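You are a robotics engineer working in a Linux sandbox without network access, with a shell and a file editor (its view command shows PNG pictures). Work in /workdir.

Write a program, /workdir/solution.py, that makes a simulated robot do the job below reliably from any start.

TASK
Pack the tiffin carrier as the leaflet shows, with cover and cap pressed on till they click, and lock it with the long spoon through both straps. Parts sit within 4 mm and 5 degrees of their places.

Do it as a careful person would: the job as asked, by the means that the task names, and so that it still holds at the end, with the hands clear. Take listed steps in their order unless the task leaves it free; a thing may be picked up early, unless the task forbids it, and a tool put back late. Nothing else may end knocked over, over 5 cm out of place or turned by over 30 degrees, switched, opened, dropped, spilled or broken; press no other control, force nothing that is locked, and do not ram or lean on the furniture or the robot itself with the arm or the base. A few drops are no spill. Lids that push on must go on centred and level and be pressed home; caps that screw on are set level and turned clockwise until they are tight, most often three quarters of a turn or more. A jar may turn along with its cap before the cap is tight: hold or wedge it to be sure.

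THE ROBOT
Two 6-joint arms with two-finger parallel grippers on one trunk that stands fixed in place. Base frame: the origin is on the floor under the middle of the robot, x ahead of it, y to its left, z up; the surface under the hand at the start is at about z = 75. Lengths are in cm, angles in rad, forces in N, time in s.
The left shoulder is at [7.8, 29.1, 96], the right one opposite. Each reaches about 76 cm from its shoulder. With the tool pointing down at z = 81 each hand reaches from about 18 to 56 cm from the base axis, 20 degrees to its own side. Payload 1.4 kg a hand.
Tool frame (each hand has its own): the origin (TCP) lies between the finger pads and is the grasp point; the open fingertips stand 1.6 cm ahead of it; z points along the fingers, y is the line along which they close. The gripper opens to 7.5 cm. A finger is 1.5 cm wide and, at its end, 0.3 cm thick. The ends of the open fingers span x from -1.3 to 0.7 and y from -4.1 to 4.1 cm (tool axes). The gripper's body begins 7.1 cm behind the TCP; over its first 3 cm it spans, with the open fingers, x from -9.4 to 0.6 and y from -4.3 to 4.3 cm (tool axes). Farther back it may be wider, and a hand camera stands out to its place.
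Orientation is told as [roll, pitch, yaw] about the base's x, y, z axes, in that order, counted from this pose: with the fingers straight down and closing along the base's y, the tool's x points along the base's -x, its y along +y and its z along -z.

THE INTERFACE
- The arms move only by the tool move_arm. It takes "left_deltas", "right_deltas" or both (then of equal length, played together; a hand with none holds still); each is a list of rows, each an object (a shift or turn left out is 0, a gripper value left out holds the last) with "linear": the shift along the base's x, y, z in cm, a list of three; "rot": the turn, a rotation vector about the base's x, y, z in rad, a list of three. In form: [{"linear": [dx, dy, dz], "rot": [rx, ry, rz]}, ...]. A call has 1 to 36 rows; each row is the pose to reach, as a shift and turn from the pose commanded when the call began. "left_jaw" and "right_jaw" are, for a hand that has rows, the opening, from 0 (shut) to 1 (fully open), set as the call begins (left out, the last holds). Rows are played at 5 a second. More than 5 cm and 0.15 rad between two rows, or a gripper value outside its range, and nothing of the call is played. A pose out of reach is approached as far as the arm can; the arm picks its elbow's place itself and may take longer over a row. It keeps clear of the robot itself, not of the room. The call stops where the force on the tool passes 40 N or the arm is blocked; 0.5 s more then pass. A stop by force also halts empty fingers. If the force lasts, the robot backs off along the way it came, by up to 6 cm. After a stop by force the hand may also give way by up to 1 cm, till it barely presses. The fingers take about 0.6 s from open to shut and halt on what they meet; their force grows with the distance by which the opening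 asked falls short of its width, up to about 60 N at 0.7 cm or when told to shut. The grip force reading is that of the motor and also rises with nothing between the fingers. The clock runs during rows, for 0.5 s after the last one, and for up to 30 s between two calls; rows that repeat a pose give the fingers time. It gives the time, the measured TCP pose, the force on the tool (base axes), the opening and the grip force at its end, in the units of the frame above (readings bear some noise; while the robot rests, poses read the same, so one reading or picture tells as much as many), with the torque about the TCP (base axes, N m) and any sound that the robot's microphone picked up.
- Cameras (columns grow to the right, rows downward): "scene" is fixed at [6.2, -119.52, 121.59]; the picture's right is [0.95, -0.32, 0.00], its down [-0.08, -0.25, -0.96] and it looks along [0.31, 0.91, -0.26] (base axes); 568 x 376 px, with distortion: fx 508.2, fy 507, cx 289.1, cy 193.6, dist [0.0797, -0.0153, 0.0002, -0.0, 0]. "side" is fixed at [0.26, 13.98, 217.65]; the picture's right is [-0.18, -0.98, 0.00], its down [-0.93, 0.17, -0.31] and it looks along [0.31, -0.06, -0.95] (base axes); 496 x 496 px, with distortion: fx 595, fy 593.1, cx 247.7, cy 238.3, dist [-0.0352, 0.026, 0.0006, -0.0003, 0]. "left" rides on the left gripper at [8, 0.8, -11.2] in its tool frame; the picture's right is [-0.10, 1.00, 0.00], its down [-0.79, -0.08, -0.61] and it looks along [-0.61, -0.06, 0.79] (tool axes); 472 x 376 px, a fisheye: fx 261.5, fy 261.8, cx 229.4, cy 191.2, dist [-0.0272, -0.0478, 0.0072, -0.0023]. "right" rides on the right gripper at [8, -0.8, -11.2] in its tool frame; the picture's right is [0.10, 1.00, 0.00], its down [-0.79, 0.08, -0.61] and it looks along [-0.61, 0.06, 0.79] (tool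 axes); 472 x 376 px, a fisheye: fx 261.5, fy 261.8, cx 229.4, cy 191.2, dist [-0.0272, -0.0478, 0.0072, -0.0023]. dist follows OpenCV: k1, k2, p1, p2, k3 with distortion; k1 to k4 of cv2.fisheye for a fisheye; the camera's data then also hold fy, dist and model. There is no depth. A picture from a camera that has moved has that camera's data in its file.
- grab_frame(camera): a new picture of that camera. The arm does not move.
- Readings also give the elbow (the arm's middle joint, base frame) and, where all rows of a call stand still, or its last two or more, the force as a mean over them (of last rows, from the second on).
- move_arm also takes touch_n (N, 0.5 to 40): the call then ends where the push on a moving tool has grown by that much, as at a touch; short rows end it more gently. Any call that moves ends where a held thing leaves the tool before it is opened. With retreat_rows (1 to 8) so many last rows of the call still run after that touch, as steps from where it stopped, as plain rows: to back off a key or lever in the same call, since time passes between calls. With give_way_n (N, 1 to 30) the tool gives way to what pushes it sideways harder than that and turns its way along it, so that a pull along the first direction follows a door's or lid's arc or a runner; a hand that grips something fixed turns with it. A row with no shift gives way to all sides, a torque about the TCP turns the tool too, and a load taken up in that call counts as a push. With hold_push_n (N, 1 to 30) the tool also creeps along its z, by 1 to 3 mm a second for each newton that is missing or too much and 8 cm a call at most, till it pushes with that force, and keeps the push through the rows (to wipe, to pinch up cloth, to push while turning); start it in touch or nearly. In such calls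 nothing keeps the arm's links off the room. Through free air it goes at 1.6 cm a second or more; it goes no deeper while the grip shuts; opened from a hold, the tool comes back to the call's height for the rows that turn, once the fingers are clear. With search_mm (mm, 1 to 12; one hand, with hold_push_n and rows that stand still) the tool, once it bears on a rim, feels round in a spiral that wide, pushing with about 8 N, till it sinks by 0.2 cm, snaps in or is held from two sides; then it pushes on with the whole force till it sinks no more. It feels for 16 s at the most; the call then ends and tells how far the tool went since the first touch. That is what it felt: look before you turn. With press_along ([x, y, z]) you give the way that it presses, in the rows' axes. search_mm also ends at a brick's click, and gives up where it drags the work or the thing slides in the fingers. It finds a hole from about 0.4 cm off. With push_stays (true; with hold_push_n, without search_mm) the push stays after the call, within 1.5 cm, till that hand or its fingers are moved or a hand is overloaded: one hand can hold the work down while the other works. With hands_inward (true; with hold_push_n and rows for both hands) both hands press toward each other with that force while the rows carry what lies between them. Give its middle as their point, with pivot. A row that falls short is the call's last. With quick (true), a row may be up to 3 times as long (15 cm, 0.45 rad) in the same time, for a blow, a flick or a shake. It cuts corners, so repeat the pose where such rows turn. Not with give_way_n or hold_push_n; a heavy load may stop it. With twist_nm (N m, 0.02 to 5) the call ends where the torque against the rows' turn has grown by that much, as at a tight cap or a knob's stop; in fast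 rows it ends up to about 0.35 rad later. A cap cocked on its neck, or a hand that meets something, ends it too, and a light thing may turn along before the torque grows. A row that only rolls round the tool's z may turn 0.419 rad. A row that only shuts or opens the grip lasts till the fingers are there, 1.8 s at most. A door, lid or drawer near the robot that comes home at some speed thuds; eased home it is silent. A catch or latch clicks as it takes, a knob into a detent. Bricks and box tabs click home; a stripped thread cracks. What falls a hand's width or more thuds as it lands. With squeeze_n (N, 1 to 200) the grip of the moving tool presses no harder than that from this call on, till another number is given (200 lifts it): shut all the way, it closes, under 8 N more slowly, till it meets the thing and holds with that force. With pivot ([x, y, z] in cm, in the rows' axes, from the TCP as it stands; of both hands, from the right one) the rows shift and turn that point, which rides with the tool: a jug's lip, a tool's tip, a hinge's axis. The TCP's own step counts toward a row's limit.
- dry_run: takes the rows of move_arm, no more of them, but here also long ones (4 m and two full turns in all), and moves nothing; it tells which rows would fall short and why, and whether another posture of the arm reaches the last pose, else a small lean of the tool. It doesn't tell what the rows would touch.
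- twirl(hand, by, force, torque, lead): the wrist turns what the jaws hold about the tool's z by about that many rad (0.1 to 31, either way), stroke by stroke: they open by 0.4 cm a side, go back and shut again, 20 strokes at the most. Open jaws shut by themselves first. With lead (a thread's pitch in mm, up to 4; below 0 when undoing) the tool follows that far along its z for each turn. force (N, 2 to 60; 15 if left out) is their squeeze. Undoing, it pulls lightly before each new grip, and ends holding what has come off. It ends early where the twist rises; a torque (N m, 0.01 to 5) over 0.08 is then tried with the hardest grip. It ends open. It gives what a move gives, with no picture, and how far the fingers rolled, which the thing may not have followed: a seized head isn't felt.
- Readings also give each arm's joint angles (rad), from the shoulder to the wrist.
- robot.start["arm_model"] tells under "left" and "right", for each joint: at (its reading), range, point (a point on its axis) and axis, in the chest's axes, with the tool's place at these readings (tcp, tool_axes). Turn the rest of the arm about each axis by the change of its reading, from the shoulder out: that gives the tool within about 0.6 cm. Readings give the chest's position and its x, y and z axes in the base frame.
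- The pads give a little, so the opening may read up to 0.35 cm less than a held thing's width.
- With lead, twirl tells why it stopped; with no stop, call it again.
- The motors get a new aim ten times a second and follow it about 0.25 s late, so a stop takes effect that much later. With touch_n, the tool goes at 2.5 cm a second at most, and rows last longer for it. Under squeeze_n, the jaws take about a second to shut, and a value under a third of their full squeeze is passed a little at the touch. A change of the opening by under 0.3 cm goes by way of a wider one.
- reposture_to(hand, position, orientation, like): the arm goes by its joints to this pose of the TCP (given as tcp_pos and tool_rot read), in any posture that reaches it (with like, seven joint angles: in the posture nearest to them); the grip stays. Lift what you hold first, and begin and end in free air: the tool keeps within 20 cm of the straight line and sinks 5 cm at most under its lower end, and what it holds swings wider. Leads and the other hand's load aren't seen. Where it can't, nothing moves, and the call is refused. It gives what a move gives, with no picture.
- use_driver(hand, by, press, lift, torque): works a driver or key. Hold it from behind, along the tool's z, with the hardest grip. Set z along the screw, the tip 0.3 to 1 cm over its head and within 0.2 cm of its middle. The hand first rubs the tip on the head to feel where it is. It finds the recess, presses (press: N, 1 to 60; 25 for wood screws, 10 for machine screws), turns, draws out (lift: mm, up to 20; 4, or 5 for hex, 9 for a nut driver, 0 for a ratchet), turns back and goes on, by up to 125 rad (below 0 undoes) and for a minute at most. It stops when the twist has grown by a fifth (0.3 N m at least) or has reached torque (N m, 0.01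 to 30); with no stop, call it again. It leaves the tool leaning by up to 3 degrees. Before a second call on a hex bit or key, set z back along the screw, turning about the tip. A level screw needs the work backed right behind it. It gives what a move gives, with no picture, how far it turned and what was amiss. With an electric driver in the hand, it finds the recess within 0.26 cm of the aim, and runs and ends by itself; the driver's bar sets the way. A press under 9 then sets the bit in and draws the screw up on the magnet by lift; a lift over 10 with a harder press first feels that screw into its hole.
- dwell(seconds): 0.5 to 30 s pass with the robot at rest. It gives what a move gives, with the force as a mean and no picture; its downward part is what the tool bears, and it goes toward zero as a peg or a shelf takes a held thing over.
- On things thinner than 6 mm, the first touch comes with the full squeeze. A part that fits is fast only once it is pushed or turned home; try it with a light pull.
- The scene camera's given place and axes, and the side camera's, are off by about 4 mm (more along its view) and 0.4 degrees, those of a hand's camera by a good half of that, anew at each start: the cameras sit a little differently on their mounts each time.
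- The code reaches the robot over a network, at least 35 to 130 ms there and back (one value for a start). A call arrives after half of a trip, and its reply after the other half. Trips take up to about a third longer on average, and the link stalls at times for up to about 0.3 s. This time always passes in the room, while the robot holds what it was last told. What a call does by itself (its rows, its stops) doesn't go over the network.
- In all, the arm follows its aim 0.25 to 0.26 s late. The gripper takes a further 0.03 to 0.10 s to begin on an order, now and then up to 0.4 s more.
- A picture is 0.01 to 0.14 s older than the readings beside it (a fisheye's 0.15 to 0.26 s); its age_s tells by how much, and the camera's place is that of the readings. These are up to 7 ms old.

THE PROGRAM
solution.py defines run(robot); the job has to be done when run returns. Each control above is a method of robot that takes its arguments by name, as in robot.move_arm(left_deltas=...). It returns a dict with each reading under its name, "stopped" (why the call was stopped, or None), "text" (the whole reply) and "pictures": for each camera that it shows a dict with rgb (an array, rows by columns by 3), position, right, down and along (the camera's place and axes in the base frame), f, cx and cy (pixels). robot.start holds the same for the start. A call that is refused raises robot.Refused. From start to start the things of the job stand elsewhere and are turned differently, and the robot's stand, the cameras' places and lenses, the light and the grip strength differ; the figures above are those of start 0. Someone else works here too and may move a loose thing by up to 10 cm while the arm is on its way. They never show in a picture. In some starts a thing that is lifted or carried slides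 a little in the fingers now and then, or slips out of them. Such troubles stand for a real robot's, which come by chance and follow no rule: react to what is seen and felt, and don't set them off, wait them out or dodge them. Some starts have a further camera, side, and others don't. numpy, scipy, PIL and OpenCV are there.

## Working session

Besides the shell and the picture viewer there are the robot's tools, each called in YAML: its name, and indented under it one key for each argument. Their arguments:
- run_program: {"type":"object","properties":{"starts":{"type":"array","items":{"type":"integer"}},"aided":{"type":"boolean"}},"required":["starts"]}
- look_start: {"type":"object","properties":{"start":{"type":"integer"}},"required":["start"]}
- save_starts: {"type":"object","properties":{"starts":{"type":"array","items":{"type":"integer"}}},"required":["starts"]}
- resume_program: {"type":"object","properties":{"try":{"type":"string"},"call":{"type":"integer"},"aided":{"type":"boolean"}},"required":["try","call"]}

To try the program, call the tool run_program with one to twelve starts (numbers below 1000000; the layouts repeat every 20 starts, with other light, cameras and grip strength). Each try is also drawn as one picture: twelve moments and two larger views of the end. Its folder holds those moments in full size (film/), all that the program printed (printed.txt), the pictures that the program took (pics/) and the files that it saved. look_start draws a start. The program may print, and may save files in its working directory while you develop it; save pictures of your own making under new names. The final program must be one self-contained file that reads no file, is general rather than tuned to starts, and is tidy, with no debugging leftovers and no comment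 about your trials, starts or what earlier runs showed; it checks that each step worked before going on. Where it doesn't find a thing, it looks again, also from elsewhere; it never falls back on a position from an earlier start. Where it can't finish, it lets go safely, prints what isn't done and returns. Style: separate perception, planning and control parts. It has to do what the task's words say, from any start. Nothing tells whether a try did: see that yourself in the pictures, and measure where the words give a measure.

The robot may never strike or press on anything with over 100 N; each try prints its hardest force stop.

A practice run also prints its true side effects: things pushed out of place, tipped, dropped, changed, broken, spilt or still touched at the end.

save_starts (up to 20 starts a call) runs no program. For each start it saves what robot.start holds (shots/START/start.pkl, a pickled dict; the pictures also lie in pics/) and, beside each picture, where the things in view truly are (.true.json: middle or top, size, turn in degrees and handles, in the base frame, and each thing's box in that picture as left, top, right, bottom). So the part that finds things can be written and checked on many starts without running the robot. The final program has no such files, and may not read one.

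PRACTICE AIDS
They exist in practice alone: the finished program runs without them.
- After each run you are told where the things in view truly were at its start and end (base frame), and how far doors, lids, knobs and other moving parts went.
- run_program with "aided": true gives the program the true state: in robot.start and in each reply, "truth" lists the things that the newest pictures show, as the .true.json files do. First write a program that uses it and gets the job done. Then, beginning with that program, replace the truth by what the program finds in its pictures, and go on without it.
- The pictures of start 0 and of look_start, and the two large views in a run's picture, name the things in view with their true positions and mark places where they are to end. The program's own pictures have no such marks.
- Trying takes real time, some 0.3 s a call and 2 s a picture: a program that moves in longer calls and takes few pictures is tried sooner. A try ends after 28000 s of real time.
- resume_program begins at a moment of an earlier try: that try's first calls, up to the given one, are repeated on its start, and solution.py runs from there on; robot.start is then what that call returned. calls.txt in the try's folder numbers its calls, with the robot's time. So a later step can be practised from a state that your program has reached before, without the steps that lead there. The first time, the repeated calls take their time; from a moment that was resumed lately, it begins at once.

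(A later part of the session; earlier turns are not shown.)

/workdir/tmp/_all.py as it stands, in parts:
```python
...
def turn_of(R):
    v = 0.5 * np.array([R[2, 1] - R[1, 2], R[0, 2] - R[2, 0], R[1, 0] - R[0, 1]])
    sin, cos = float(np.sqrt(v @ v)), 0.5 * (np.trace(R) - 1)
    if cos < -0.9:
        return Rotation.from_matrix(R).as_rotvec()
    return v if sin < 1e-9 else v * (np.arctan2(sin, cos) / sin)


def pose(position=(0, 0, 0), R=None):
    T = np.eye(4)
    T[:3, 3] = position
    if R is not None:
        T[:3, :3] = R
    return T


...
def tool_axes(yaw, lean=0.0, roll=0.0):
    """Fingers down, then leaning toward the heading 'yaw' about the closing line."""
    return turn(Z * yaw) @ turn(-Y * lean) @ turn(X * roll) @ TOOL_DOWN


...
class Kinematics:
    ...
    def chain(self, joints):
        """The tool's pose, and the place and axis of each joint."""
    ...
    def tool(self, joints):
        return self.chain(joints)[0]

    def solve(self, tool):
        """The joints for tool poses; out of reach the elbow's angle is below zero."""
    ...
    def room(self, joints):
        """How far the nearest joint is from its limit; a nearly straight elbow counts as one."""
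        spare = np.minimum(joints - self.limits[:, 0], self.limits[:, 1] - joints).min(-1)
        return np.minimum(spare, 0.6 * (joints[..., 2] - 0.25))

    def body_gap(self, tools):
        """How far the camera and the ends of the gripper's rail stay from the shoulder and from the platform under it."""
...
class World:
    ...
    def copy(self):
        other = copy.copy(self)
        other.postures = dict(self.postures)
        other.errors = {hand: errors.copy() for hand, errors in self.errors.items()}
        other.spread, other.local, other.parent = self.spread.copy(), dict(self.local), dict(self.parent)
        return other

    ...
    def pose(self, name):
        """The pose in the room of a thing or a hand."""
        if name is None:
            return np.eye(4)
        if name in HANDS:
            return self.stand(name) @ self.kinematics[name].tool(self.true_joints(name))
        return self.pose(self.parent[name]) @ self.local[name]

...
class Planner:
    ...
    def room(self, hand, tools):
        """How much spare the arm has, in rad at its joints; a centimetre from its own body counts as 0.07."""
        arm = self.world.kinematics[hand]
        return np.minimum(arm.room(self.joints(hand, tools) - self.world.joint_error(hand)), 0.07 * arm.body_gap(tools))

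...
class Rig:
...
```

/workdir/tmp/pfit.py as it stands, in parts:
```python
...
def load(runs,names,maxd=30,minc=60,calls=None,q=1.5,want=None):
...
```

```bash
cd /workdir && for s in 20 21 22 24 26 29; do echo "--- $s"; grep -E "^(==|!!)" runs/025_start$s/calls.log | cut -c1-150 | head -60; done
```

```text
--- 20
== find spoon True [ 48.23 -21.58  77.13]
== pick frame right 6.4 [45.55 -1.53 75.  ]
== pick dal left 1.4 final
== seated dal [-0.03 -0.11  0.51] 0.007 [-0.1 -0.1  0.4]
== pick cover right 0.7 final
== seated cover [ 0.02 -0.11  2.2 ] 0.004 [-0.1 -0.1  2.7]
== pick rice right 1.3 final
== find pot False 
== seated rice [-0.1  -0.23  4.43] 0.007 [-0.1 -0.1  4.4]
== find pot True [45.71 44.6  75.98]
== pick bread left 0.1 final
== seated bread [-0.05  0.09  8.39] 0.004 [0.  0.1 8.4]
== pick pot left 2.9 final
== seated pot [ 0.16 -0.08  0.34] 0.008 [0.  0.1 8.8]
== pick cap left 1.4 final
== seated cap [ 0.26 -0.03  1.68] 0.006 [ 0.   0.1 10.7]
== pick lid right 1.3 final
== seated lid [-0.06  0.07 12.36] 0.007 [ 0.    0.1  12.45]
== pick spoon right 0.4 final
!! TROUBLE the right hand fell short
!! TROUBLE the right hand fell short
!! TROUBLE the right hand fell short
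!! TROUBLE the right hand fell short
!! TROUBLE the right hand fell short
!! TROUBLE the right hand fell short
!! TROUBLE the right hand fell short
!! TROUBLE the right hand fell short
!! TROUBLE the right hand fell short
!! TROUBLE the right hand fell short
!! TROUBLE the right hand fell short
!! TROUBLE the right hand fell short
!! TROUBLE the right hand fell short
!! TROUBLE too many attempts
!! TROUBLE no way to go on was found
!! TROUBLE no way to go on was found
!! TROUBLE no way to go on was found
--- 21
== find spoon True [ 53.09 -31.08  77.12]
== pick frame right 3.5 [37.07 -3.61 75.  ]
== pick dal left 1.1 final
== seated dal [ 0.06 -0.08  0.27] 0.007 [ 0.1 -0.1  0.4]
== pick cover left 0.7 final
== seated cover [0.02 0.11 2.18] 0.005 [ 0.1 -0.1  2.7]
== pick rice right 0.8 final
== seated rice [-0.06 -0.09  4.4 ] 0.003 [-0.1  0.   4.4]
== pick bread left 0.0 final
== seated bread [-0.14  0.01  8.39] 0.009 [-0.1  0.1  8.4]
== pick pot left 1.1 final
== seated pot [-0.02 -0.05  0.4 ] 0.005 [0.  0.1 8.8]
== pick cap left 1.1 final
== seated cap [0.07 0.23 1.65] 0.009 [-0.1  0.1 10.7]
== pick lid right 0.0 final
!! TROUBLE the lid does not go in
!! TROUBLE the lid does not go in
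== seated lid [ 0.04 -0.42 12.6 ] 0.014 [ 0.    0.1  12.45]
== pick lid left 0.5 final
== seated lid [-0.01  0.09 12.35] 0.021 [ 0.    0.1  12.45]
== pick spoon right 0.6 final
!! TROUBLE the right hand fell short
!! TROUBLE the right hand fell short
!! TROUBLE the right hand fell short
!! TROUBLE the right hand fell short
!! TROUBLE the right hand fell short
!! TROUBLE the right hand fell short
!! TROUBLE the right hand fell short
!! TROUBLE the right hand fell short
== seated spoon [-1.41 -0.01 13.67] 0.012 [-1.3   0.6   1.95]
--- 22
== find spoon True [ 55.15 -21.5   77.13]
== pick cover right 3.2 [ 47.71 -18.79  75.8 ]
== pick frame right 7.6 [39.67  5.18 75.  ]
!! TROUBLE row 1 steps farther than a row can; nothing moved
== pick dal left 1.1 final
== find pot False 
== seated dal [-0.17  0.08  0.39] 0.005 [-0.1  0.2  0.4]
== find pot True [57.76 52.14 75.  ]
== pick cover right 0.7 final
== seated cover [0.03 0.05 2.22] 0.002 [0.  0.1 2.7]
== pick rice left 0.5 final
== seated rice [-0.1  -0.01  4.41] 0.004 [-0.1  0.   4.4]
== pick bread left 0.0 final
== seated bread [-0.08  0.11  8.35] 0.007 [-0.1  0.2  8.4]
== pick pot left 3.3 final
== seated pot [ 0.01 -0.01  0.36] 0.003 [-0.1  0.2  8.8]
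== pick cap left 1.1 final
== seated cap [ 0.23 -0.01  1.69] 0.004 [-0.1  0.2 10.7]
== pick lid right 0.3 final
== seated lid [-0.01  0.04 12.36] 0.018 [ 0.    0.1  12.45]
== pick spoon right 1.1 final
!! TROUBLE the fingers missed the spoon
== find spoon True [ 64.78 -32.63  76.18]
!! TROUBLE no way to go on was found
!! TROUBLE no way to go on was found
!! TROUBLE no way to go on was found
!! TROUBLE no way to go on was found
!! TROUBLE no way to go on was found
!! TROUBLE no way to go on was found
!! TROUBLE no way to go on was found
!! TROUBLE no way to go on was found
!! TROUBLE no way to go on was found
!! TROUBLE no way to go on was found
!! TROUBLE no way to go on was found
!! TROUBLE no way to go on was found
!! TROUBLE no way to go on was found
!! TROUBLE too many attempts
--- 24
== find spoon True [ 49.38 -32.87  77.13]
== pick frame left 8.7 [39.83 -5.26 75.  ]
== pick dal right 1.4 final
== seated dal [ 0.   -0.03  0.47] 0.010 [-0.1 -0.1  0.4]
== pick cover left 0.6 final
== seated cover [ 0.02 -0.11  2.17] 0.005 [0.  0.  2.7]
== pick rice right 0.5 final
== seated rice [-0.11 -0.06  4.44] 0.001 [-0.1 -0.1  4.4]
== pick bread left 0.1 final
== find pot False 
== seated bread [-0.05  0.02  8.33] 0.010 [-0.1  0.   8.4]
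== find pot True [52.64 36.18 75.66]
== pick pot left 9.9 final
!! TROUBLE stopped in row 8 (left hand): the held thing left the tool; the commanded pose is now the measured one
== find pot False 
== find pot False 
== find pot False 
== find pot False 
== find pot False 
!! TROUBLE the pot was not found
== find pot False 
== find pot False 
== find pot False 
== find pot False 
== find pot False 
!! TROUBLE the pot was not found
== find pot False 
== find pot False 
== find pot False 
== find pot False 
== find pot False 
!! TROUBLE the pot was not found
== find pot False 
== find pot False 
== find pot False 
== find pot False 
== find pot False 
!! TROUBLE the pot was not found
== find pot False 
== find pot False 
== find pot False 
== find pot False 
== find pot False 
!! TROUBLE the pot was not found
== find pot False 
== find pot False 
== find pot False 
== find pot False 
== find pot False 
!! TROUBLE the pot was not found
== find pot False 
== find pot False 
== find pot False 
== find pot False 
== find pot False 
!! TROUBLE the pot was not found
== find pot False 
== find pot False 
== find pot False 
== find pot False 
--- 26
== find spoon True [ 45.05 -28.    77.12]
== pick frame right 9.2 [42.9 -6.3 75. ]
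!! TROUBLE the frame is not where it was
== find frame True [42.98  2.33 75.  ]
== pick dal left 2.0 final
== seated dal [-0.07 -0.01  0.32] 0.005 [0.  0.1 0.4]
== pick cover left 0.5 final
== seated cover [0.02 0.13 2.17] 0.006 [0.  0.1 2.7]
== pick rice left 0.7 final
== seated rice [-0.13 -0.08  4.39] 0.011 [-0.2  0.1  4.4]
== pick bread left 0.0 final
== seated bread [-0.14 -0.07  8.41] 0.008 [-0.1  0.1  8.4]
== pick pot left 1.1 final
== seated pot [-0.01  0.04  0.36] 0.005 [-0.2  0.   8.8]
== pick cap right 6.2 final
!! TROUBLE the right hand fell short
== pick cap right 6.8 final
!! TROUBLE the right hand fell short
== pick cap right 7.4 final
!! TROUBLE the right hand fell short
== pick cap right 8.0 final
!! TROUBLE the right hand fell short
== pick cap right 8.6 final
!! TROUBLE the right hand fell short
== pick cap right 9.2 final
!! TROUBLE the right hand fell short
== pick cap right 9.8 final
!! TROUBLE the right hand fell short
== pick cap right 10.4 final
!! TROUBLE the right hand fell short
== pick cap right 11.0 final
!! TROUBLE the right hand fell short
== pick cap right 11.6 final
!! TROUBLE the right hand fell short
== pick cap right 12.2 final
!! TROUBLE the right hand fell short
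== pick cap right 12.8 final
!! TROUBLE the right hand fell short
== pick cap right 13.4 final
!! TROUBLE the right hand fell short
== pick cap right 14.0 final
!! TROUBLE the right hand fell short
!! TROUBLE too many attempts
--- 29
== find spoon True [63.16 13.07 77.11]
== pick frame right 32.0 [ 41.99 -11.59  75.  ]
== pick dal left 1.1 final
== seated dal [-0.18 -0.16  0.38] 0.001 [-0.1  0.2  0.4]
== pick cover left 1.1 final
!! TROUBLE the cover is not where it was
== find cover True [53.25  7.3  75.79]
== pick cover left 1.1 final
== seated cover [-0.03 -0.17  2.16] 0.004 [-0.1  0.1  2.7]
== pick rice right 0.5 final
!! TROUBLE the rice does not go in
== seated rice [-0.05 -0.11  4.36] 0.008 [-0.1  0.1  4.4]
== pick bread left 0.8 final
== seated bread [ 0.06 -0.08  8.36] 0.008 [-0.1  0.   8.4]
== pick pot left 2.0 final
!! TROUBLE stopped in row 8 (left hand): the held thing left the tool; the commanded pose is now the measured one
== find pot True [54.64 32.45 75.01]
== pick pot left 2.0 final
== seated pot [-0.07 -0.14  0.33] 0.001 [-0.1  0.   8.8]
== pick cap right 1.2 final
== seated cap [0.08 0.15 1.69] 0.016 [-0.2  0.  10.7]
== pick lid right 0.9 final
== seated lid [ 0.09 -0.   12.4 ] 0.011 [ 0.1   0.   12.45]
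== pick spoon left 6.1 [44.75 12.14 76.95]
!! TROUBLE the spoon is not where it was
== find spoon False 
== find spoon True [67.37 15.54 76.68]
== pick spoon left 14.2 [47.77  9.06 76.95]
!! TROUBLE the spoon is not where it was
== find spoon True [69.51 31.17 75.33]
!! TROUBLE no way to go on was found
!! TROUBLE no way to go on was found
!! TROUBLE no way to go on was found
!! TROUBLE no way to go on was found
!! TROUBLE no way to go on was found
!! TROUBLE no way to go on was found
!! TROUBLE no way to go on was found
!! TROUBLE no way to go on was found
!! TROUBLE no way to go on was found
!! TROUBLE no way to go on was found
!! TROUBLE no way to go on was found
!! TROUBLE no way to go on was found
!! TROUBLE too many attempts
```

```bash
cd /workdir && grep -rhi "dry\|fall short\|would" runs/0[01]*/printed.txt | cut -c1-400 | sort | uniq -c | sort -rn | head -20; grep -n "fell short\|meet" runs/025_start20/calls.log | head -5 | cut -c1-600;  grep -n "meet" runs/025_start26/calls.log | head -3 | cut -c1-600; grep -n "meet" runs/025_start21/calls.log | head -3 | cut -c1-600
```

```text
      2 right hand would fall short: row 1 (row 1: the arm can't take that pose from this posture; short by 26.1 cm and 0.0 rad; no clear posture reaches the last pose from here)
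467:363 move r 12  [34.06, 2.35, 89.31] [0.1, -1.5, -0.2] 2.89 [0.93 0.59 1.4  1.04 2.   1.24] ['right hand out of reach, approached as far as the arm can: row 8 (row 8: the arm would meet the other arm; short by 0.5 cm and 0.0 rad)']
468:!! TROUBLE the right hand fell short
502:390 move r 24  [34.09, 2.18, 89.47] [-0.7, 0.3, -1.6] 2.89 [0.93 0.63 1.32 1.13 2.   1.24] ['right hand out of reach, approached as far as the arm can: row 16 (row 16: the arm would meet the other arm; short by 0.3 cm and 0.0 rad)']
503:!! TROUBLE the right hand fell short
574:447 move r 13  [33.9, 2.39, 89.24] [-2.1, -1.2, 0.0] 2.89 [0.93 0.59 1.4  1.05 2.   1.25] ['right hand out of reach, approached as far as the arm can: row 8 (row 8: the arm would meet the other arm; short by 0.5 cm and 0.0 rad)']
276:213 move r 28 {'right_jaw': 0.8266666666666667} [18.37, 15.8, 88.38] [-0.3, -2.6, -0.2] 6.24 [ 1.23  0.45  1.74  0.37  1.18 -0.76] ["right hand out of reach, approached as far as the arm can: row 10 (row 10: the arm would meet the robot's body; short by 0.5 cm and 0.0 rad)"]
283:217 move r 20 {'right_jaw': 0.8266666666666667} [18.45, 15.9, 88.43] [-0.3, -1.8, -0.7] 6.24 [ 1.23  0.46  1.74  0.37  1.18 -0.76] ["right hand out of reach, approached as far as the arm can: row 2 (row 2: the arm would meet the robot's body; short by 0.7 cm and 0.0 rad)"]
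290:221 move r 20 {'right_jaw': 0.8266666666666667} [18.51, 15.92, 88.42] [-0.2, -1.6, 0.2] 6.24 [ 1.23  0.46  1.73  0.37  1.18 -0.76] ["right hand out of reach, approached as far as the arm can: row 2 (row 2: the arm would meet the robot's body; short by 0.7 cm and 0.0 rad)"]
723:550 move r 14  [26.93, 0.02, 89.8] [0.4, 0.7, 0.5] 2.91 [ 1.    0.42  1.62  1.17  1.39 -1.75] ['right hand out of reach, approached as far as the arm can: row 7 (row 7: the arm would meet the other arm; short by 0.4 cm and 0.017 rad)']
770:586 move r 6  [27.61, -0.22, 89.77] [0.7, 0.5, -0.1] 2.91 [ 0.99  0.45  1.59  1.19  1.42 -1.74] ['right hand out of reach, approached as far as the arm can: row 2 (row 2: the arm would meet the other arm; short by 0.5 cm and 0.017 rad)']
813:619 move r 12  [26.98, -0.09, 89.75] [-0.8, -0.7, 0.2] 2.91 [ 0.99  0.37  1.7   1.09  1.39 -1.74] ['right hand out of reach, approached as far as the arm can: row 6 (row 6: the arm would meet the other arm; short by 0.7 cm and 0.017 rad)']
```

```bash
cd /workdir && sed -n '/== pick spoon/,$p' runs/025_start21/calls.log | cut -c1-260 | grep -v "^\[ck" | awk 'NR<60 || NR>150' | head -150
```

```text
== pick spoon right 0.6 final
486 move l 29  [22.86, 46.09, 103.14] [-0.2, -0.1, -0.1] 1.72  
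487 move r 19 {'right_jaw': 0.6666666666666666} [39.94, -45.22, 92.87] [-1.5, -0.1, 0.3] 4.99  
488 move r 19 {'right_jaw': 0.6666666666666666} [53.28, -37.84, 84.34] [-0.2, 0.1, -0.1] 4.99  
489 look r  spoon 0.88/59/7 board2 0.95/47/3
490 move r 9  [53.4, -37.66, 79.98] [0.1, -0.1, 0.4] 4.99  
491 look r  spoon 0.86/61/6 board2 0.92/40/1
492 move r 6  [53.12, -37.45, 79.83] [-1.8, 0.6, 0.4] 4.99  
493 move r 6  [53.37, -37.34, 79.85] [0.6, 0.1, 0.5] 4.99  
494 move r 6  [53.18, -37.5, 79.89] [-0.1, -0.4, -0.3] 4.99  
495 move r 6  [53.31, -37.57, 79.93] [0.2, 0.6, 0.6] 4.99  
496 move r 7  [53.45, -37.79, 79.3] [-0.3, 0.8, 0.4] 4.99  
497 move r 7  [53.36, -37.9, 78.39] [-1.2, -0.1, 0.5] 4.99  
498 move r 4 {'right_jaw': 0.0} [53.44, -37.97, 78.41] [-0.1, 0.4, 1.6] 2.91  
499 move r 9  [53.39, -37.98, 80.59] [-0.4, 0.4, -0.4] 2.91  
500 look r  spoon 0.90/50/3 board2 0.95/42/1
   held [ 0.03 -0.01 -0.37  0.03 -0.03  0.01]
501 move r 31  [41.74, -24.0, 100.35] [-1.0, 0.2, -1.1] 2.91  
502 move r 31  [29.01, -2.96, 100.55] [0.8, 0.8, 1.0] 2.91  
503 move r 31  [14.75, 5.63, 90.05] [0.4, 0.1, -0.9] 2.91  
504 move l 24  [36.66, 8.63, 102.83] [-0.4, -0.1, 0.6] 1.72  
505 look l  spoon 0.84/108/3 frame 0.86/145/5 board2 0.94/91/1 lid 0.84/144/7 dal 0.60/118/1 rice 0.82/135/0 bread 0.80/106/2
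506 look r  spoon 0.82/50/2
       spoon [15.15 -0.3   0.15 -3.19  2.48 -0.16] sd [0.06 0.11 0.07 1.91 0.62 0.66] ('tip', array([15.15, -0.28,  0.37]))
507 move r 10  [16.29, 4.89, 89.96] [-1.4, -0.9, -0.4] 2.91  
508 look l  spoon 0.85/108/3 frame 0.87/151/2 board2 0.93/91/1 lid 0.84/133/3 dal 0.60/118/1 rice 0.81/139/1 bread 0.80/110/2
509 look r  spoon 0.83/50/2
       spoon [13.6  -0.22 -0.07 -2.14  0.22 -0.42] sd [0.04 0.09 0.06 1.53 0.48 0.51] ('tip', array([13.6 , -0.19, -0.05]))
510 move r 6  [16.22, 4.78, 89.91] [-0.8, -0.8, -0.8] 2.91  
511 move r 6  [16.15, 4.69, 89.93] [-0.6, -1.0, -1.2] 2.91  
512 move r 6  [16.25, 4.6, 89.94] [-0.9, -0.6, -0.3] 2.91  
513 move r 6  [16.25, 4.58, 89.95] [0.4, -0.2, -0.5] 2.91  
514 look l  spoon 0.84/108/2 frame 0.88/145/0 board2 0.94/91/0 lid 0.85/135/4 dal 0.60/116/1 rice 0.83/137/0 bread 0.83/110/1
515 look r  spoon 0.91/50/5
       spoon [13.5   0.04 -0.08 -0.43  0.42  0.3 ] sd [0.04 0.08 0.06 1.29 0.41 0.44] ('tip', array([13.5 ,  0.02, -0.04]))
516 move r 6  [16.16, 4.63, 89.94] [-0.4, -0.3, -0.4] 2.91  
517 look l  spoon 0.84/108/2 frame 0.87/145/1 board2 0.95/91/0 lid 0.85/132/3 dal 0.58/116/1 rice 0.82/137/0 bread 0.81/110/1
518 look r  spoon 0.86/50/2
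       spoon [13.55  0.02 -0.07 -1.33  0.45  0.66] sd [0.04 0.08 0.05 1.15 0.37 0.4 ] ('tip', array([13.55, -0.04, -0.03]))
519 move r 6  [16.15, 4.64, 89.94] [-0.3, -0.3, -0.8] 2.91  
520 look l  spoon 0.84/108/2 frame 0.87/144/0 board2 0.95/91/0 lid 0.87/140/3 dal 0.61/116/1 rice 0.80/137/0 bread 0.82/112/1
521 look r  spoon 0.84/50/3
       spoon [13.56  0.07 -0.09 -1.38  0.29  0.15] sd [0.04 0.07 0.05 1.05 0.34 0.37] ('tip', array([13.56,  0.06, -0.06]))
522 move r 11  [17.32, 4.14, 89.83] [-1.2, -1.6, 0.2] 2.91  
523 look l  spoon 0.83/98/1 frame 0.85/141/1 board2 0.94/91/0 lid 0.89/138/3 dal 0.60/116/1 rice 0.80/128/0 bread 0.80/112/1
524 look r  spoon 0.84/50/2
       spoon [12.28  0.16 -0.2  -0.67 -0.6  -0.16] sd [0.05 0.09 0.06 1.26 0.57 0.62] ('tip', array([12.28,  0.17, -0.25]))
525 move r 13  [20.45, 2.9, 89.84] [-0.7, -0.7, -0.7] 2.91  
526 look l  spoon 0.82/102/1 frame 0.84/142/1 board2 0.95/91/0 lid 0.87/137/2 dal 0.62/116/1 rice 0.82/127/0 bread 0.83/111/1
527 look r  spoon 0.89/50/4
       spoon [ 8.92  0.06 -0.14 -0.4  -0.62 -0.35] sd [0.05 0.09 0.06 1.36 0.58 0.63] ('tip', array([ 8.92,  0.09, -0.19]))
528 move r 13  [23.46, 1.64, 89.73] [0.8, -0.8, -0.7] 2.91  
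529 look l  spoon 0.76/100/2 frame 0.83/143/0 board2 0.96/91/0 lid 0.88/136/2 dal 0.58/116/1 rice 0.81/126/0 bread 0.81/112/1
530 look r  spoon 0.89/46/2 frame* 0.89/24/1
       spoon [ 5.83 -0.06 -0.28  2.13  0.52  1.14] sd [0.08 0.1  0.14 1.96 1.39 2.  ] ('tip', array([ 5.83, -0.17, -0.23]))
531 move r 13  [26.56, 0.25, 89.93] [-0.3, 1.3, -1.1] 2.91  
532 look l  spoon 0.79/100/1 frame 0.83/137/3 board2 0.96/91/0 lid 0.90/135/2 dal 0.58/116/1 rice 0.79/129/0 bread 0.82/113/1
533 look r  spoon 0.90/44/2 frame 0.84/38/2 board1 0.84/30/1 lid 0.89/37/11
       spoon [ 2.37 -0.    0.12 -0.24 -0.88 -1.39] sd [0.04 0.04 0.05 1.41 0.58 0.57] ('tip', array([2.37, 0.12, 0.04]))
607 look r  spoon 0.90/51/1
       spoon [ 8.92 -0.   -0.03 -0.76 -0.45  0.23] sd [0.05 0.08 0.06 1.32 0.58 0.63] ('tip', array([ 8.92, -0.02, -0.07]))
608 move r 13  [23.38, 1.59, 89.76] [-0.9, -0.8, -0.9] 2.91  
609 look l  spoon* 0.85/84/5 frame 0.82/139/0 board2 0.93/91/0 lid 0.83/128/1 dal 0.62/115/1 rice 0.84/136/0 bread 0.81/111/1
610 look r  spoon* 0.92/46/5
       spoon [ 5.91 -0.    0.02  6.65  1.91 -0.25] sd [0.1  0.08 0.21 2.68 1.8  0.71] ('tip', array([5.91, 0.02, 0.19]))
611 move r 16  [26.65, 0.34, 89.9] [1.0, 0.8, -0.1] 2.91  
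612 look l  spoon 0.85/99/2 frame 0.85/131/0 board2 0.95/91/0 lid 0.85/128/1 dal 0.62/115/1 rice 0.82/136/0 bread 0.83/111/1
613 look r  spoon 0.94/44/1 frame 0.85/43/1 board1 0.85/32/0 lid 0.94/37/3
       spoon [ 2.43 -0.2  -0.04 -1.49 -0.6   0.39] sd [0.04 0.04 0.05 1.75 0.57 0.54] ('tip', array([ 2.43, -0.23, -0.09]))
614 move r 6  [26.63, 0.17, 89.83] [0.3, 1.0, -0.8] 2.91  
615 move r 6  [26.84, 0.19, 89.86] [-0.3, -0.3, -0.4] 2.91  
616 move r 6  [26.59, 0.21, 89.85] [-0.3, 0.9, -0.9] 2.91  
617 look l  spoon 0.80/99/1 frame 0.84/133/0 board2 0.95/91/0 lid 0.87/129/1 dal 0.61/115/1 rice 0.81/137/0 bread 0.84/111/1
618 look r  spoon 0.95/44/1 frame 0.94/43/1 board1 0.83/31/0 lid 0.95/38/3
       spoon [ 2.4  -0.05 -0.03 -1.11 -0.14 -0.32] sd [0.03 0.03 0.04 1.38 0.44 0.42] ('tip', array([ 2.4 , -0.02, -0.04]))
619 move r 12  [26.98, -0.09, 89.75] [-0.8, -0.7, 0.2] 2.91 [ 0.99  0.37  1.7   1.09  1.39 -1.74] ['right hand out of reach, approached as far as the arm can: row 6 (row 6: the arm would meet the other arm; short by 0.7 cm and 0.017 rad)']
!! TROUBLE the right hand fell short
620 repo r 0 {'hand': 'right', 'position': [26.98, -0.09, 89.75], 'orientation': [-0.023, -0.183, 2.733], 'like': [0.993, 0.37, 0.0, 1.695, 1.086, 1.388, -1.74]} [26.97, -0.06, 89.77] [-0.3, 0.8, 0.4] 2.91  
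621 move r 4 {'right_jaw': 0.0} [26.97, -0.06, 89.76] [0.3, -0.5, -1.1] 2.91  
622 move r 22  [20.8, 2.4, 89.83] [1.2, 0.8, 0.7] 2.91  
623 move r 22  [14.65, 4.83, 89.83] [-0.2, -0.7, -0.8] 2.91  
624 move l 4 {'left_jaw': 0.22933333333333333} [36.55, 8.57, 102.96] [0.8, -0.5, -0.2] 1.72  
625 move l 5  [36.65, 8.58, 102.91] [-0.7, 0.7, -0.5] 1.72  
626 look l  spoon 0.85/108/0 frame 0.91/144/0 board2 0.95/91/1 lid 0.88/148/1 dal 0.61/117/2 rice 0.82/133/0 bread 0.82/111/1
627 look r  spoon 0.90/49/1
       spoon [15.05  0.2  -0.14 -0.84 -0.19 -0.17] sd [0.04 0.07 0.05 1.2  0.38 0.39] ('tip', array([15.05,  0.21, -0.16]))
628 move r 9  [16.16, 4.36, 89.83] [-0.5, -0.5, -0.3] 2.91  
629 look l  spoon 0.84/108/1 frame 0.87/145/0 board2 0.95/91/0 lid 0.86/140/0 dal 0.60/117/1 rice 0.82/135/0 bread 0.84/111/1
630 look r  spoon 0.85/49/2
       spoon [13.65  0.05 -0.16 -0.22 -0.07 -0.17] sd [0.04 0.06 0.05 1.08 0.34 0.36] ('tip', array([13.65,  0.07, -0.16]))
631 move r 6  [16.33, 4.31, 89.79] [0.1, 0.9, 0.1] 2.91  
632 move r 6  [16.25, 4.3, 89.82] [-0.4, -0.1, -0.4] 2.91  
633 move r 6  [16.16, 4.35, 89.82] [-0.3, 0.2, -0.2] 2.91  
634 look l  spoon 0.84/108/0 frame 0.86/145/0 board2 0.93/91/0 lid 0.88/136/0 dal 0.61/116/1 rice 0.83/136/0 bread 0.84/111/0
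635 look r  spoon 0.86/49/1
       spoon [13.63  0.03 -0.1   0.31  0.83  1.06] sd [0.04 0.06 0.05 1.   0.32 0.33] ('tip', array([13.63, -0.06, -0.02]))
636 move r 6  [16.19, 4.38, 89.82] [-0.5, -0.3, 0.0] 2.91  
637 look l  spoon 0.84/108/0 frame 0.87/145/0 board2 0.95/91/0 lid 0.87/132/0 dal 0.60/116/1 rice 0.82/135/0 bread 0.84/111/0
638 look r  spoon 0.88/49/1
       spoon [13.62 -0.01 -0.12  0.18  0.78  0.8 ] sd [0.03 0.06 0.05 0.92 0.3  0.32] ('tip', array([13.62, -0.08, -0.05]))
639 move r 6  [16.2, 4.36, 89.78] [-1.0, -0.5, -0.9] 2.91  
640 move r 6  [16.12, 4.43, 89.83] [-0.3, 0.4, -1.2] 2.91  
641 move r 6  [16.23, 4.4, 89.82] [0.2, -0.5, -1.4] 2.91  
642 look l  spoon 0.85/108/1 frame 0.87/145/0 board2 0.94/91/0 lid 0.89/136/1 dal 0.62/116/1 rice 0.82/136/0 bread 0.83/111/0
643 look r  spoon 0.88/49/1
       spoon [13.6  -0.01 -0.11  0.39  0.81  0.8 ] sd [0.03 0.06 0.05 0.87 0.28 0.3 ] ('tip', array([13.6 , -0.08, -0.04]))
644 move r 10  [17.4, 4.01, 89.95] [1.2, 1.2, 0.9] 2.91  
645 look l  spoon 0.84/98/1 frame 0.83/138/1 board2 0.95/91/0 lid 0.86/127/0 dal 0.61/116/1 rice 0.82/136/0 bread 0.82/111/0
646 look r  spoon 0.90/49/1
       spoon [12.27 -0.04 -0.08 -0.18 -0.64 -0.3 ] sd [0.05 0.09 0.06 1.17 0.55 0.61] ('tip', array([12.27, -0.01, -0.14]))
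647 move r 13  [20.53, 2.68, 89.98] [-0.4, -0.1, 0.1] 2.91  
648 look l  spoon* 0.86/68/3 frame 0.83/134/0 board2 0.95/91/0 lid 0.87/138/1 dal 0.62/116/1 rice 0.82/136/0 bread 0.82/112/1
649 look r  spoon 0.87/49/1
       spoon [ 8.9   0.01  0.03 -0.62 -0.08 -0.34] sd [0.05 0.08 0.06 1.33 0.57 0.63] ('tip', array([8.9 , 0.04, 0.03]))
650 move r 13  [23.54, 1.51, 89.82] [-1.0, -0.9, 0.1] 2.91  
651 look l  spoon 0.76/102/2 frame 0.83/140/0 board2 0.95/92/0 lid 0.84/129/0 dal 0.63/116/1 rice 0.82/134/0 bread 0.82/111/1
652 look r  spoon 0.92/45/2 frame* 0.91/21/2 board1 0.90/20/5
       spoon [ 5.64 -0.07 -0.44  0.13  6.38  0.19] sd [0.09 0.11 0.26 3.85 2.46 2.79] ('tip', array([ 5.66, -0.09,  0.13]))
653 move r 18  [26.26, 0.37, 90.34] [-0.2, 0.0, -1.3] 2.91 [ 1.    0.39  1.64  1.15  1.35 -1.74] ['right hand out of reach, approached as far as the arm can: row 17 (row 17: the arm would meet the other arm; short by 0.3 cm and 0.0 rad)']
!! TROUBLE the right hand fell short
654 repo r 0 {'hand': 'right', 'position': [26.26, 0.37, 90.34], 'orientation': [0.002, -0.227, 2.731], 'like': [0.997, 0.393, 0.0, 1.635, 1.152, 1.347, -1.74]} [26.24, 0.41, 90.36] [0.3, 0.1, -1.3] 2.91  
655 move r 4 {'right_jaw': 0.0} [26.23, 0.41, 90.36] [-0.6, 0.8, -0.4] 2.91  
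656 move r 21  [20.44, 2.71, 90.66] [0.3, 1.2, -0.3] 2.91  
657 move r 21  [14.65, 4.97, 90.96] [-0.7, -0.9, -0.1] 2.91  
658 move l 4 {'left_jaw': 0.22933333333333333} [36.75, 8.54, 102.94] [-0.3, 0.7, -1.2] 1.72  
659 move l 5  [36.63, 8.52, 103.04] [0.2, -0.2, -0.3] 1.72  
660 look l  spoon 0.86/108/4 frame 0.84/146/6 board2 0.96/91/3 lid 0.87/140/2 dal 0.58/115/1 rice 0.82/139/1 bread 0.85/111/2
661 look r  spoon 0.92/49/1
       spoon [15.17  0.03  0.43 -0.17 -4.72 -0.87] sd [0.05 0.1  0.08 1.25 0.5  0.6 ] ('tip', array([15.18,  0.1 ,  0.01]))
662 move r 9  [16.18, 4.38, 90.08] [-0.2, -0.5, -0.9] 2.91  
663 look l  spoon 0.83/108/1 frame 0.84/139/1 board2 0.95/91/1 lid 0.86/133/0 dal 0.58/112/1 rice 0.85/136/1 bread 0.83/111/1
664 look r  spoon 0.89/49/1
       spoon [13.63  0.01 -0.09 -0.47 -0.86 -0.09] sd [0.04 0.08 0.06 1.11 0.41 0.48] ('tip', array([13.63,  0.02, -0.17]))
665 move r 6  [16.14, 4.41, 89.87] [-0.4, 0.0, 0.0] 2.91  
666 move r 6  [16.19, 4.3, 89.83] [0.2, -0.2, -1.1] 2.91  
667 move r 6  [16.24, 4.31, 89.83] [-0.9, -0.7, -0.3] 2.91  
668 look l  spoon 0.83/108/0 frame 0.85/139/1 board2 0.94/91/0 lid 0.83/136/0 dal 0.58/113/1 rice 0.84/134/1 bread 0.84/111/1
669 look r  spoon 0.83/49/1
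       spoon [13.52  0.03 -0.18 -0.35  1.7   0.89] sd [0.04 0.07 0.05 1.03 0.37 0.41] ('tip', array([13.53, -0.05, -0.03]))
670 move r 6  [16.14, 4.37, 89.99] [0.3, 0.6, -1.0] 2.91  
671 move r 6  [16.09, 4.42, 90.06] [0.2, 0.9, -0.2] 2.91  
672 move r 6  [16.14, 4.38, 90.17] [0.7, 0.6, -1.0] 2.91  
673 move r 6  [16.14, 4.37, 90.16] [-1.0, 0.2, -0.7] 2.91  
674 look l  spoon 0.85/108/2 frame 0.85/139/0 board2 0.95/91/0 lid 0.85/141/1 dal 0.57/112/1 rice 0.84/134/0 bread 0.84/111/1
675 look r  spoon 0.88/49/1
       spoon [13.63  0.06  0.03 -1.07 -0.17  0.66] sd [0.04 0.07 0.05 0.95 0.33 0.38] ('tip', array([13.63, -0.  ,  0.01]))
676 move r 10  [17.26, 3.95, 90.06] [-0.2, -1.6, 1.0] 2.91  
677 look l  spoon 0.82/97/0 frame 0.84/135/1 board2 0.94/91/0 lid 0.82/138/0 dal 0.57/113/1 rice 0.84/135/0 bread 0.84/111/0
678 look r  spoon 0.85/49/0
       spoon [12.38  0.15 -0.06 -0.04 -1.18  0.23] sd [0.05 0.09 0.06 1.23 0.57 0.61] ('tip', array([12.38,  0.13, -0.16]))
```

```bash
cd /workdir && cat > solution.py <<'F'
import sys; sys.path.insert(0,'/workdir/tmp')
from dev import *
def run(robot):
    rig=Rig(robot); rng=np.random.default_rng(1); K={h:a.kinematics for h,a in rig.arms.items()}; out=[]
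    def rows(h,qs):
        s=K[h].tool(rig.arms[h].command)
        return [{'linear':(T[:3,3]-s[:3,3]).tolist(),'rot':turn_of(T[:3,:3]@s[:3,:3].T).tolist()} for T in K[h].tool(np.array(qs))]
    def sample(h,lo,hi):
        while True:
            p=rng.uniform(lo,hi); b=np.arctan2(*(p-K[h].base)[1::-1])
            q=K[h].solve(pose(p,tool_axes(b+rng.uniform(-1.9,1.9),rng.uniform(0,0.75))))
            if K[h].room(q)>0.05: return q
    def away(h,q,a):
        q=q.copy(); q[0]+=a*(1 if h=='left' else -1); return q
    t=time.time()
    for i in range(900):
        try:
            if i%3:
                A=sample('left',(25,2,84),(50,22,104)); B=sample('right',(22,-5,80),(48,14,98)); B0=away('right',B,0.6)
                L=list(np.linspace(rig.arms['left'].command,A,6)[1:])+[A]*31; R=list(np.linspace(rig.arms['right'].command,B0,4)[1:])+[B0]*2+list(np.linspace(B0,B,32)[1:])
            else:
                A=rig.arms['left'].command.copy(); A[0]=0.9; B=sample('right',(8,-50,77),(22,22,100)); T=K['right'].tool(B); T[0,3]+=14; T[1,3]*=0.8; T[2,3]+=3; B0=K['right'].solve(T)
                if K['right'].room(B0)<0.03: continue
                L=list(np.linspace(rig.arms['left'].command,A,4)[1:])+[A]*33; R=list(np.linspace(rig.arms['right'].command,B0,6)[1:])+list(np.linspace(B0,B,32)[1:])
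            r=robot.dry_run(left_deltas=rows('left',L),right_deltas=rows('right',R)); txt=r['text']
        except robot.Refused as e: txt='REFUSED '+str(e)
        out.append((np.array(L),np.array(R),txt))
        if i<12: print(i,list(r.keys()),txt[:420])
        if time.time()-t>500: break
    pickle.dump((K,out),open('dry.pkl','wb')); print(len(out),time.time()-t)
F
```

```text
(no output)
```

run_program:
  starts: [0]

```text
start 0: the program ran to its end; ended at 34 s after 858 calls; force stops 0; side effects: none; picture: runs/026_start0/film.png
truly, at the start (base frame, cm): carrier frame middle [47.6, 3.5, 82.6], turned -116.0 degrees; dal tin middle [33.0, 21.8, 77.8], turned -93.0 degrees; rice tin middle [32.0, -16.4, 77.8], turned -171.0 degrees; bread tin middle [32.5, 36.7, 77.8], turned 92.0 degrees; pickle pot middle [45.6, 44.7, 77.1], turned 26.0 degrees; carrier lid middle [33.6, -33.9, 77.8], turned 73.0 degrees; locking spoon middle [48.0, -21.5, 76.9], turned -90.0 degrees; dal cover middle [33.1, 2.6, 75.7], turned 23.0 degrees; pot cap middle [42.5, 33.5, 76.3], turned -20.0 degrees; first tiffin board middle [39.2, 29.5, 75.4], turned -93.0 degrees; second tiffin board middle [42.0, -23.5, 76.0], turned -90.0 degrees; tumbler middle [58.0, 19.5, 79.6], turned -90.0 degrees; teaspoon middle [54.5, 33.0, 75.7], turned -84.0 degrees
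truly, at the end (base frame, cm): carrier frame middle [47.6, 3.5, 82.6], turned -116.0 degrees; dal tin middle [33.0, 21.8, 77.8], turned -93.0 degrees; rice tin middle [32.0, -16.4, 77.8], turned -171.0 degrees; bread tin middle [32.5, 36.7, 77.8], turned 92.0 degrees; pickle pot middle [45.6, 44.7, 77.1], turned 26.0 degrees; carrier lid middle [33.6, -33.9, 77.8], turned 73.0 degrees; locking spoon middle [48.0, -21.5, 76.9], turned -90.0 degrees; dal cover middle [33.1, 2.6, 75.7], turned 23.0 degrees; pot cap middle [42.5, 33.5, 76.3], turned -20.0 degrees; first tiffin board middle [39.2, 29.5, 75.4], turned -93.0 degrees; second tiffin board middle [42.0, -23.5, 76.0], turned -90.0 degrees; tumbler middle [58.0, 19.5, 79.6], turned -90.0 degrees; teaspoon middle [54.5, 33.0, 75.7], turned -84.0 degrees
0 ['stopped', 'text', 'right hand would fall short', 'pictures'] right hand would fall short: row 25, 26, 27, 28, 29, 30, 31, 32, 33, 34, 35, 36 (row 25: the arm would meet the robot's body; short by 0.5 cm and 0.0 rad; no clear posture reaches the last pose from here)
1 ['stopped', 'text', 'right hand would fall short', 'pictures'] right hand would fall short: row 35, 36 (row 35: the arm would meet the other arm; short by 0.3 cm and 0.0 rad; no clear posture reaches the last pose from here; it does with the tool turned by [0.244, 0.087, 0.0] rad about the base axes)
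2 ['stopped', 'text', 'right hand would fall short', 'pictures'] right hand would fall short: row 15, 16, 17, 18, 19, 20, 21, 22, 23, 24, 25, 26, 27, 28, 29, 30, 31, 32, 33, 34, 35, 36 (row 15: the arm would meet the other arm; short by 0.8 cm and 0.017 rad; no clear posture reaches the last pose from here; it does with the tool turned by [0.244, 0.454, 0.0] rad about the base axes)
3 ['stopped', 'text', 'every row is in reach', 'pictures'] every row is in reach
4 ['stopped', 'text', 'every row is in reach', 'pictures'] every row is in reach
5 ['stopped', 'text', 'every row is in reach', 'pictures'] every row is in reach
6 ['stopped', 'text', 'every row is in reach', 'pictures'] every row is in reach
7 ['stopped', 'text', 'right hand would fall short', 'pictures'] right hand would fall short: row 18, 19, 20, 21, 22, 23, 24, 25, 26, 27, 28, 29, 30, 31, 32, 33, 34, 35, 36 (row 18: the arm would meet the other arm; short by 0.7 cm and 0.017 rad; another posture of the arm reaches the last pose)
8 ['stopped', 'text', 'every row is in reach', 'pictures'] every row is in reach
9 ['stopped', 'text', 'right hand would fall short', 'pictures'] right hand would fall short: row 10, 11, 12, 13, 14, 15, 16, 17, 18, 19, 20, 21, 22, 23, 24, 25, 26, 27, 28, 29, 30, 31, 32, 33, 34, 35, 36 (row 10: the arm would meet the robot's body; short by 0.8 cm and 0.0 rad; no clear posture reaches the last pose from here)
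10 ['stopped', 'text', 'every row is in reach', 'pictures'] every row is in reach
11 ['stopped', 'text', 'right hand would fall short', 'pictures'] right hand would fall short: row 23, 24, 25, 26, 27, 28, 29, 30, 31, 32, 33, 34, 35, 36 (row 23: the arm would meet the other arm; short by 0.9 cm and 0.017 rad; no clear posture reaches the last pose from here; it does with the tool turned by [0.244, -0.07, -0.052] rad about the base axes)
858 198.63781237602234
```

```bash
cd /workdir/tmp && cat > dr.py <<'F'
from dev import *
from scipy.optimize import least_squares
K,out=pickle.load(open('/workdir/runs/026_start0/dry.pkl','rb'))
import collections
C=collections.Counter(); B={'arm':[],'body':[]}; free=[]
for L,R,txt in out:
    m=re.search(r'\(row (\d+): ([^;]*);',txt); why=m[2] if m else txt[:30]; r=int(m[1])-1 if m else 36
    C[(txt[:5],why,r>6)]+=1
    if txt.startswith('left') or r<7: continue
    free+= [(L[k],R[k]) for k in range(6,r,3)]+[(L[r-1],R[r-1])]
    if m and 'meet' in why: B['arm' if 'other' in why else 'body'].append((L[r],(R[r]*.4+R[r-1]*.6)))
print(C)
free=np.array(free); B={k:np.array(v) for k,v in B.items()}
def spheres(h,q,P):
    T,pts,_=K[h].chain(q)
    own=P[:,:3]@T[:,:3,:3].transpose(0,2,1)+T[:,None,:3,3]
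    links=np.stack([pts[:,2]+(pts[:,3]-pts[:,2])*s for s in (0,.25,.5,.75,1)]+[pts[:,4]],1)
    return np.concatenate([own,links],1)
P0=np.array([[-1,3.5,-1,2],[-1,-3.5,-1,2],[-4.4,3,-6,4],[-4.4,-3,-6,4],[8,0,-11.2,3.5],[-4.4,0,-13,4.5],[-4.4,0,-20,4.5]],float)
def gap(Q,x):
    P=x[:28].reshape(7,4); r=np.concatenate([P[:,3],x[28:34]])
    a,b=spheres('left',Q[:,0],P),spheres('right',Q[:,1],P)
    return (np.linalg.norm(a[:,:,None]-b[:,None],axis=-1)-r[:,None]-r).min((1,2))
def bgap(Q,x):
    P=x[:28].reshape(7,4); r=np.concatenate([P[:,3],x[28:34]]); s=spheres('right',Q[:,1],P)[:,:7]; r=r[:7]
    xx,y,z=np.moveaxis(s,-1,0); base=K['right'].base; p=x[34:]
    def box(*d): d=np.array(d); return np.linalg.norm(np.maximum(d,0),axis=0)+np.minimum(d.max(0),0)
    sh=box(np.hypot(xx-base[0],np.abs(y)-abs(base[1]))-p[0],z-base[2]-p[1])
    pl=box(xx-base[0]-p[2],z-base[2]+p[3]); tr=box(xx-base[0]-p[4],np.abs(y)-p[5],z-base[2]+p[6])
    return (np.minimum(np.minimum(sh,pl),tr)-r).min(1)
x0=np.concatenate([P0.ravel(),[4.5]*6,[7,8,10.6,11.3,14.6,16,11.3]])
def res(x): return np.concatenate([gap(B['arm'],x),np.minimum(gap(free[::3],x),0),bgap(B['body'],x),np.minimum(bgap(free[::3],x),0),0.3*(x-x0)])
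def rep(x):
    for n,f in (('arm',gap),('body',bgap)): print(n,len(B[n]),np.percentile(f(B[n],x),[0,5,25,50,75,95,100]),np.percentile(f(free,x),[0,.5,1,2]))
rep(x0); print('old',np.percentile(K['right'].body_gap(K['right'].tool(B['body'][:,1])),[0,5,25,50,75,95,100]))
x=least_squares(res,x0,loss='soft_l1',max_nfev=40).x; rep(x); print(x[:28].reshape(7,4),x[28:34],x[34:],K['right'].base)
F
export OMP_NUM_THREADS=1 OPENBLAS_NUM_THREADS=1; time python3 dr.py
```

```text
Counter({('every', 'every row is in reach', True): 428, ('right', 'the arm would meet the other arm', True): 287, ('right', "the arm would meet the robot's body", True): 125, ('left ', 'the arm would meet the other arm', False): 11, ('right', "the arm would meet the robot's body", False): 6, ('right', 'the arm would meet the other arm', False): 1})
arm 287 [-5.43 -3.82 -1.52  0.26  1.84  4.26  6.81] [-6.22 -3.82 -3.08 -2.07]
body 125 [-5.58 -4.2  -2.88 -1.68  0.16  1.39  9.48] [-5.44 -3.59 -2.92 -2.11]
old [-4.78 -3.28 -1.14  0.57  2.8   6.07 12.27]
arm 287 [-3.83 -1.62 -0.54  0.11  0.94  2.62  4.14] [-3.56 -0.93 -0.58 -0.1 ]
body 125 [-1.4  -0.74 -0.29  0.06  0.5   1.39  9.  ] [-3.85 -0.34 -0.07  0.28]
[[ -0.66   3.76  -1.42   1.42]
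 [ -0.72  -5.64   0.05   0.87]
 [ -7.98   4.8   -5.21   0.39]
 [ -5.39  -3.95  -5.01   1.76]
 [ 11.41   0.34 -10.76  -1.34]
 [ -3.68   6.55 -11.67   0.91]
 [ -5.65  -0.26 -19.53   6.41]] [4.5  8.03 4.5  5.66 6.3  6.7 ] [ 6.56  6.65 10.05  8.87 11.48 16.66 12.33] [  6.   -29.99  96.  ]
real	0m39.031s
user	0m38.753s
sys	0m0.186s
```

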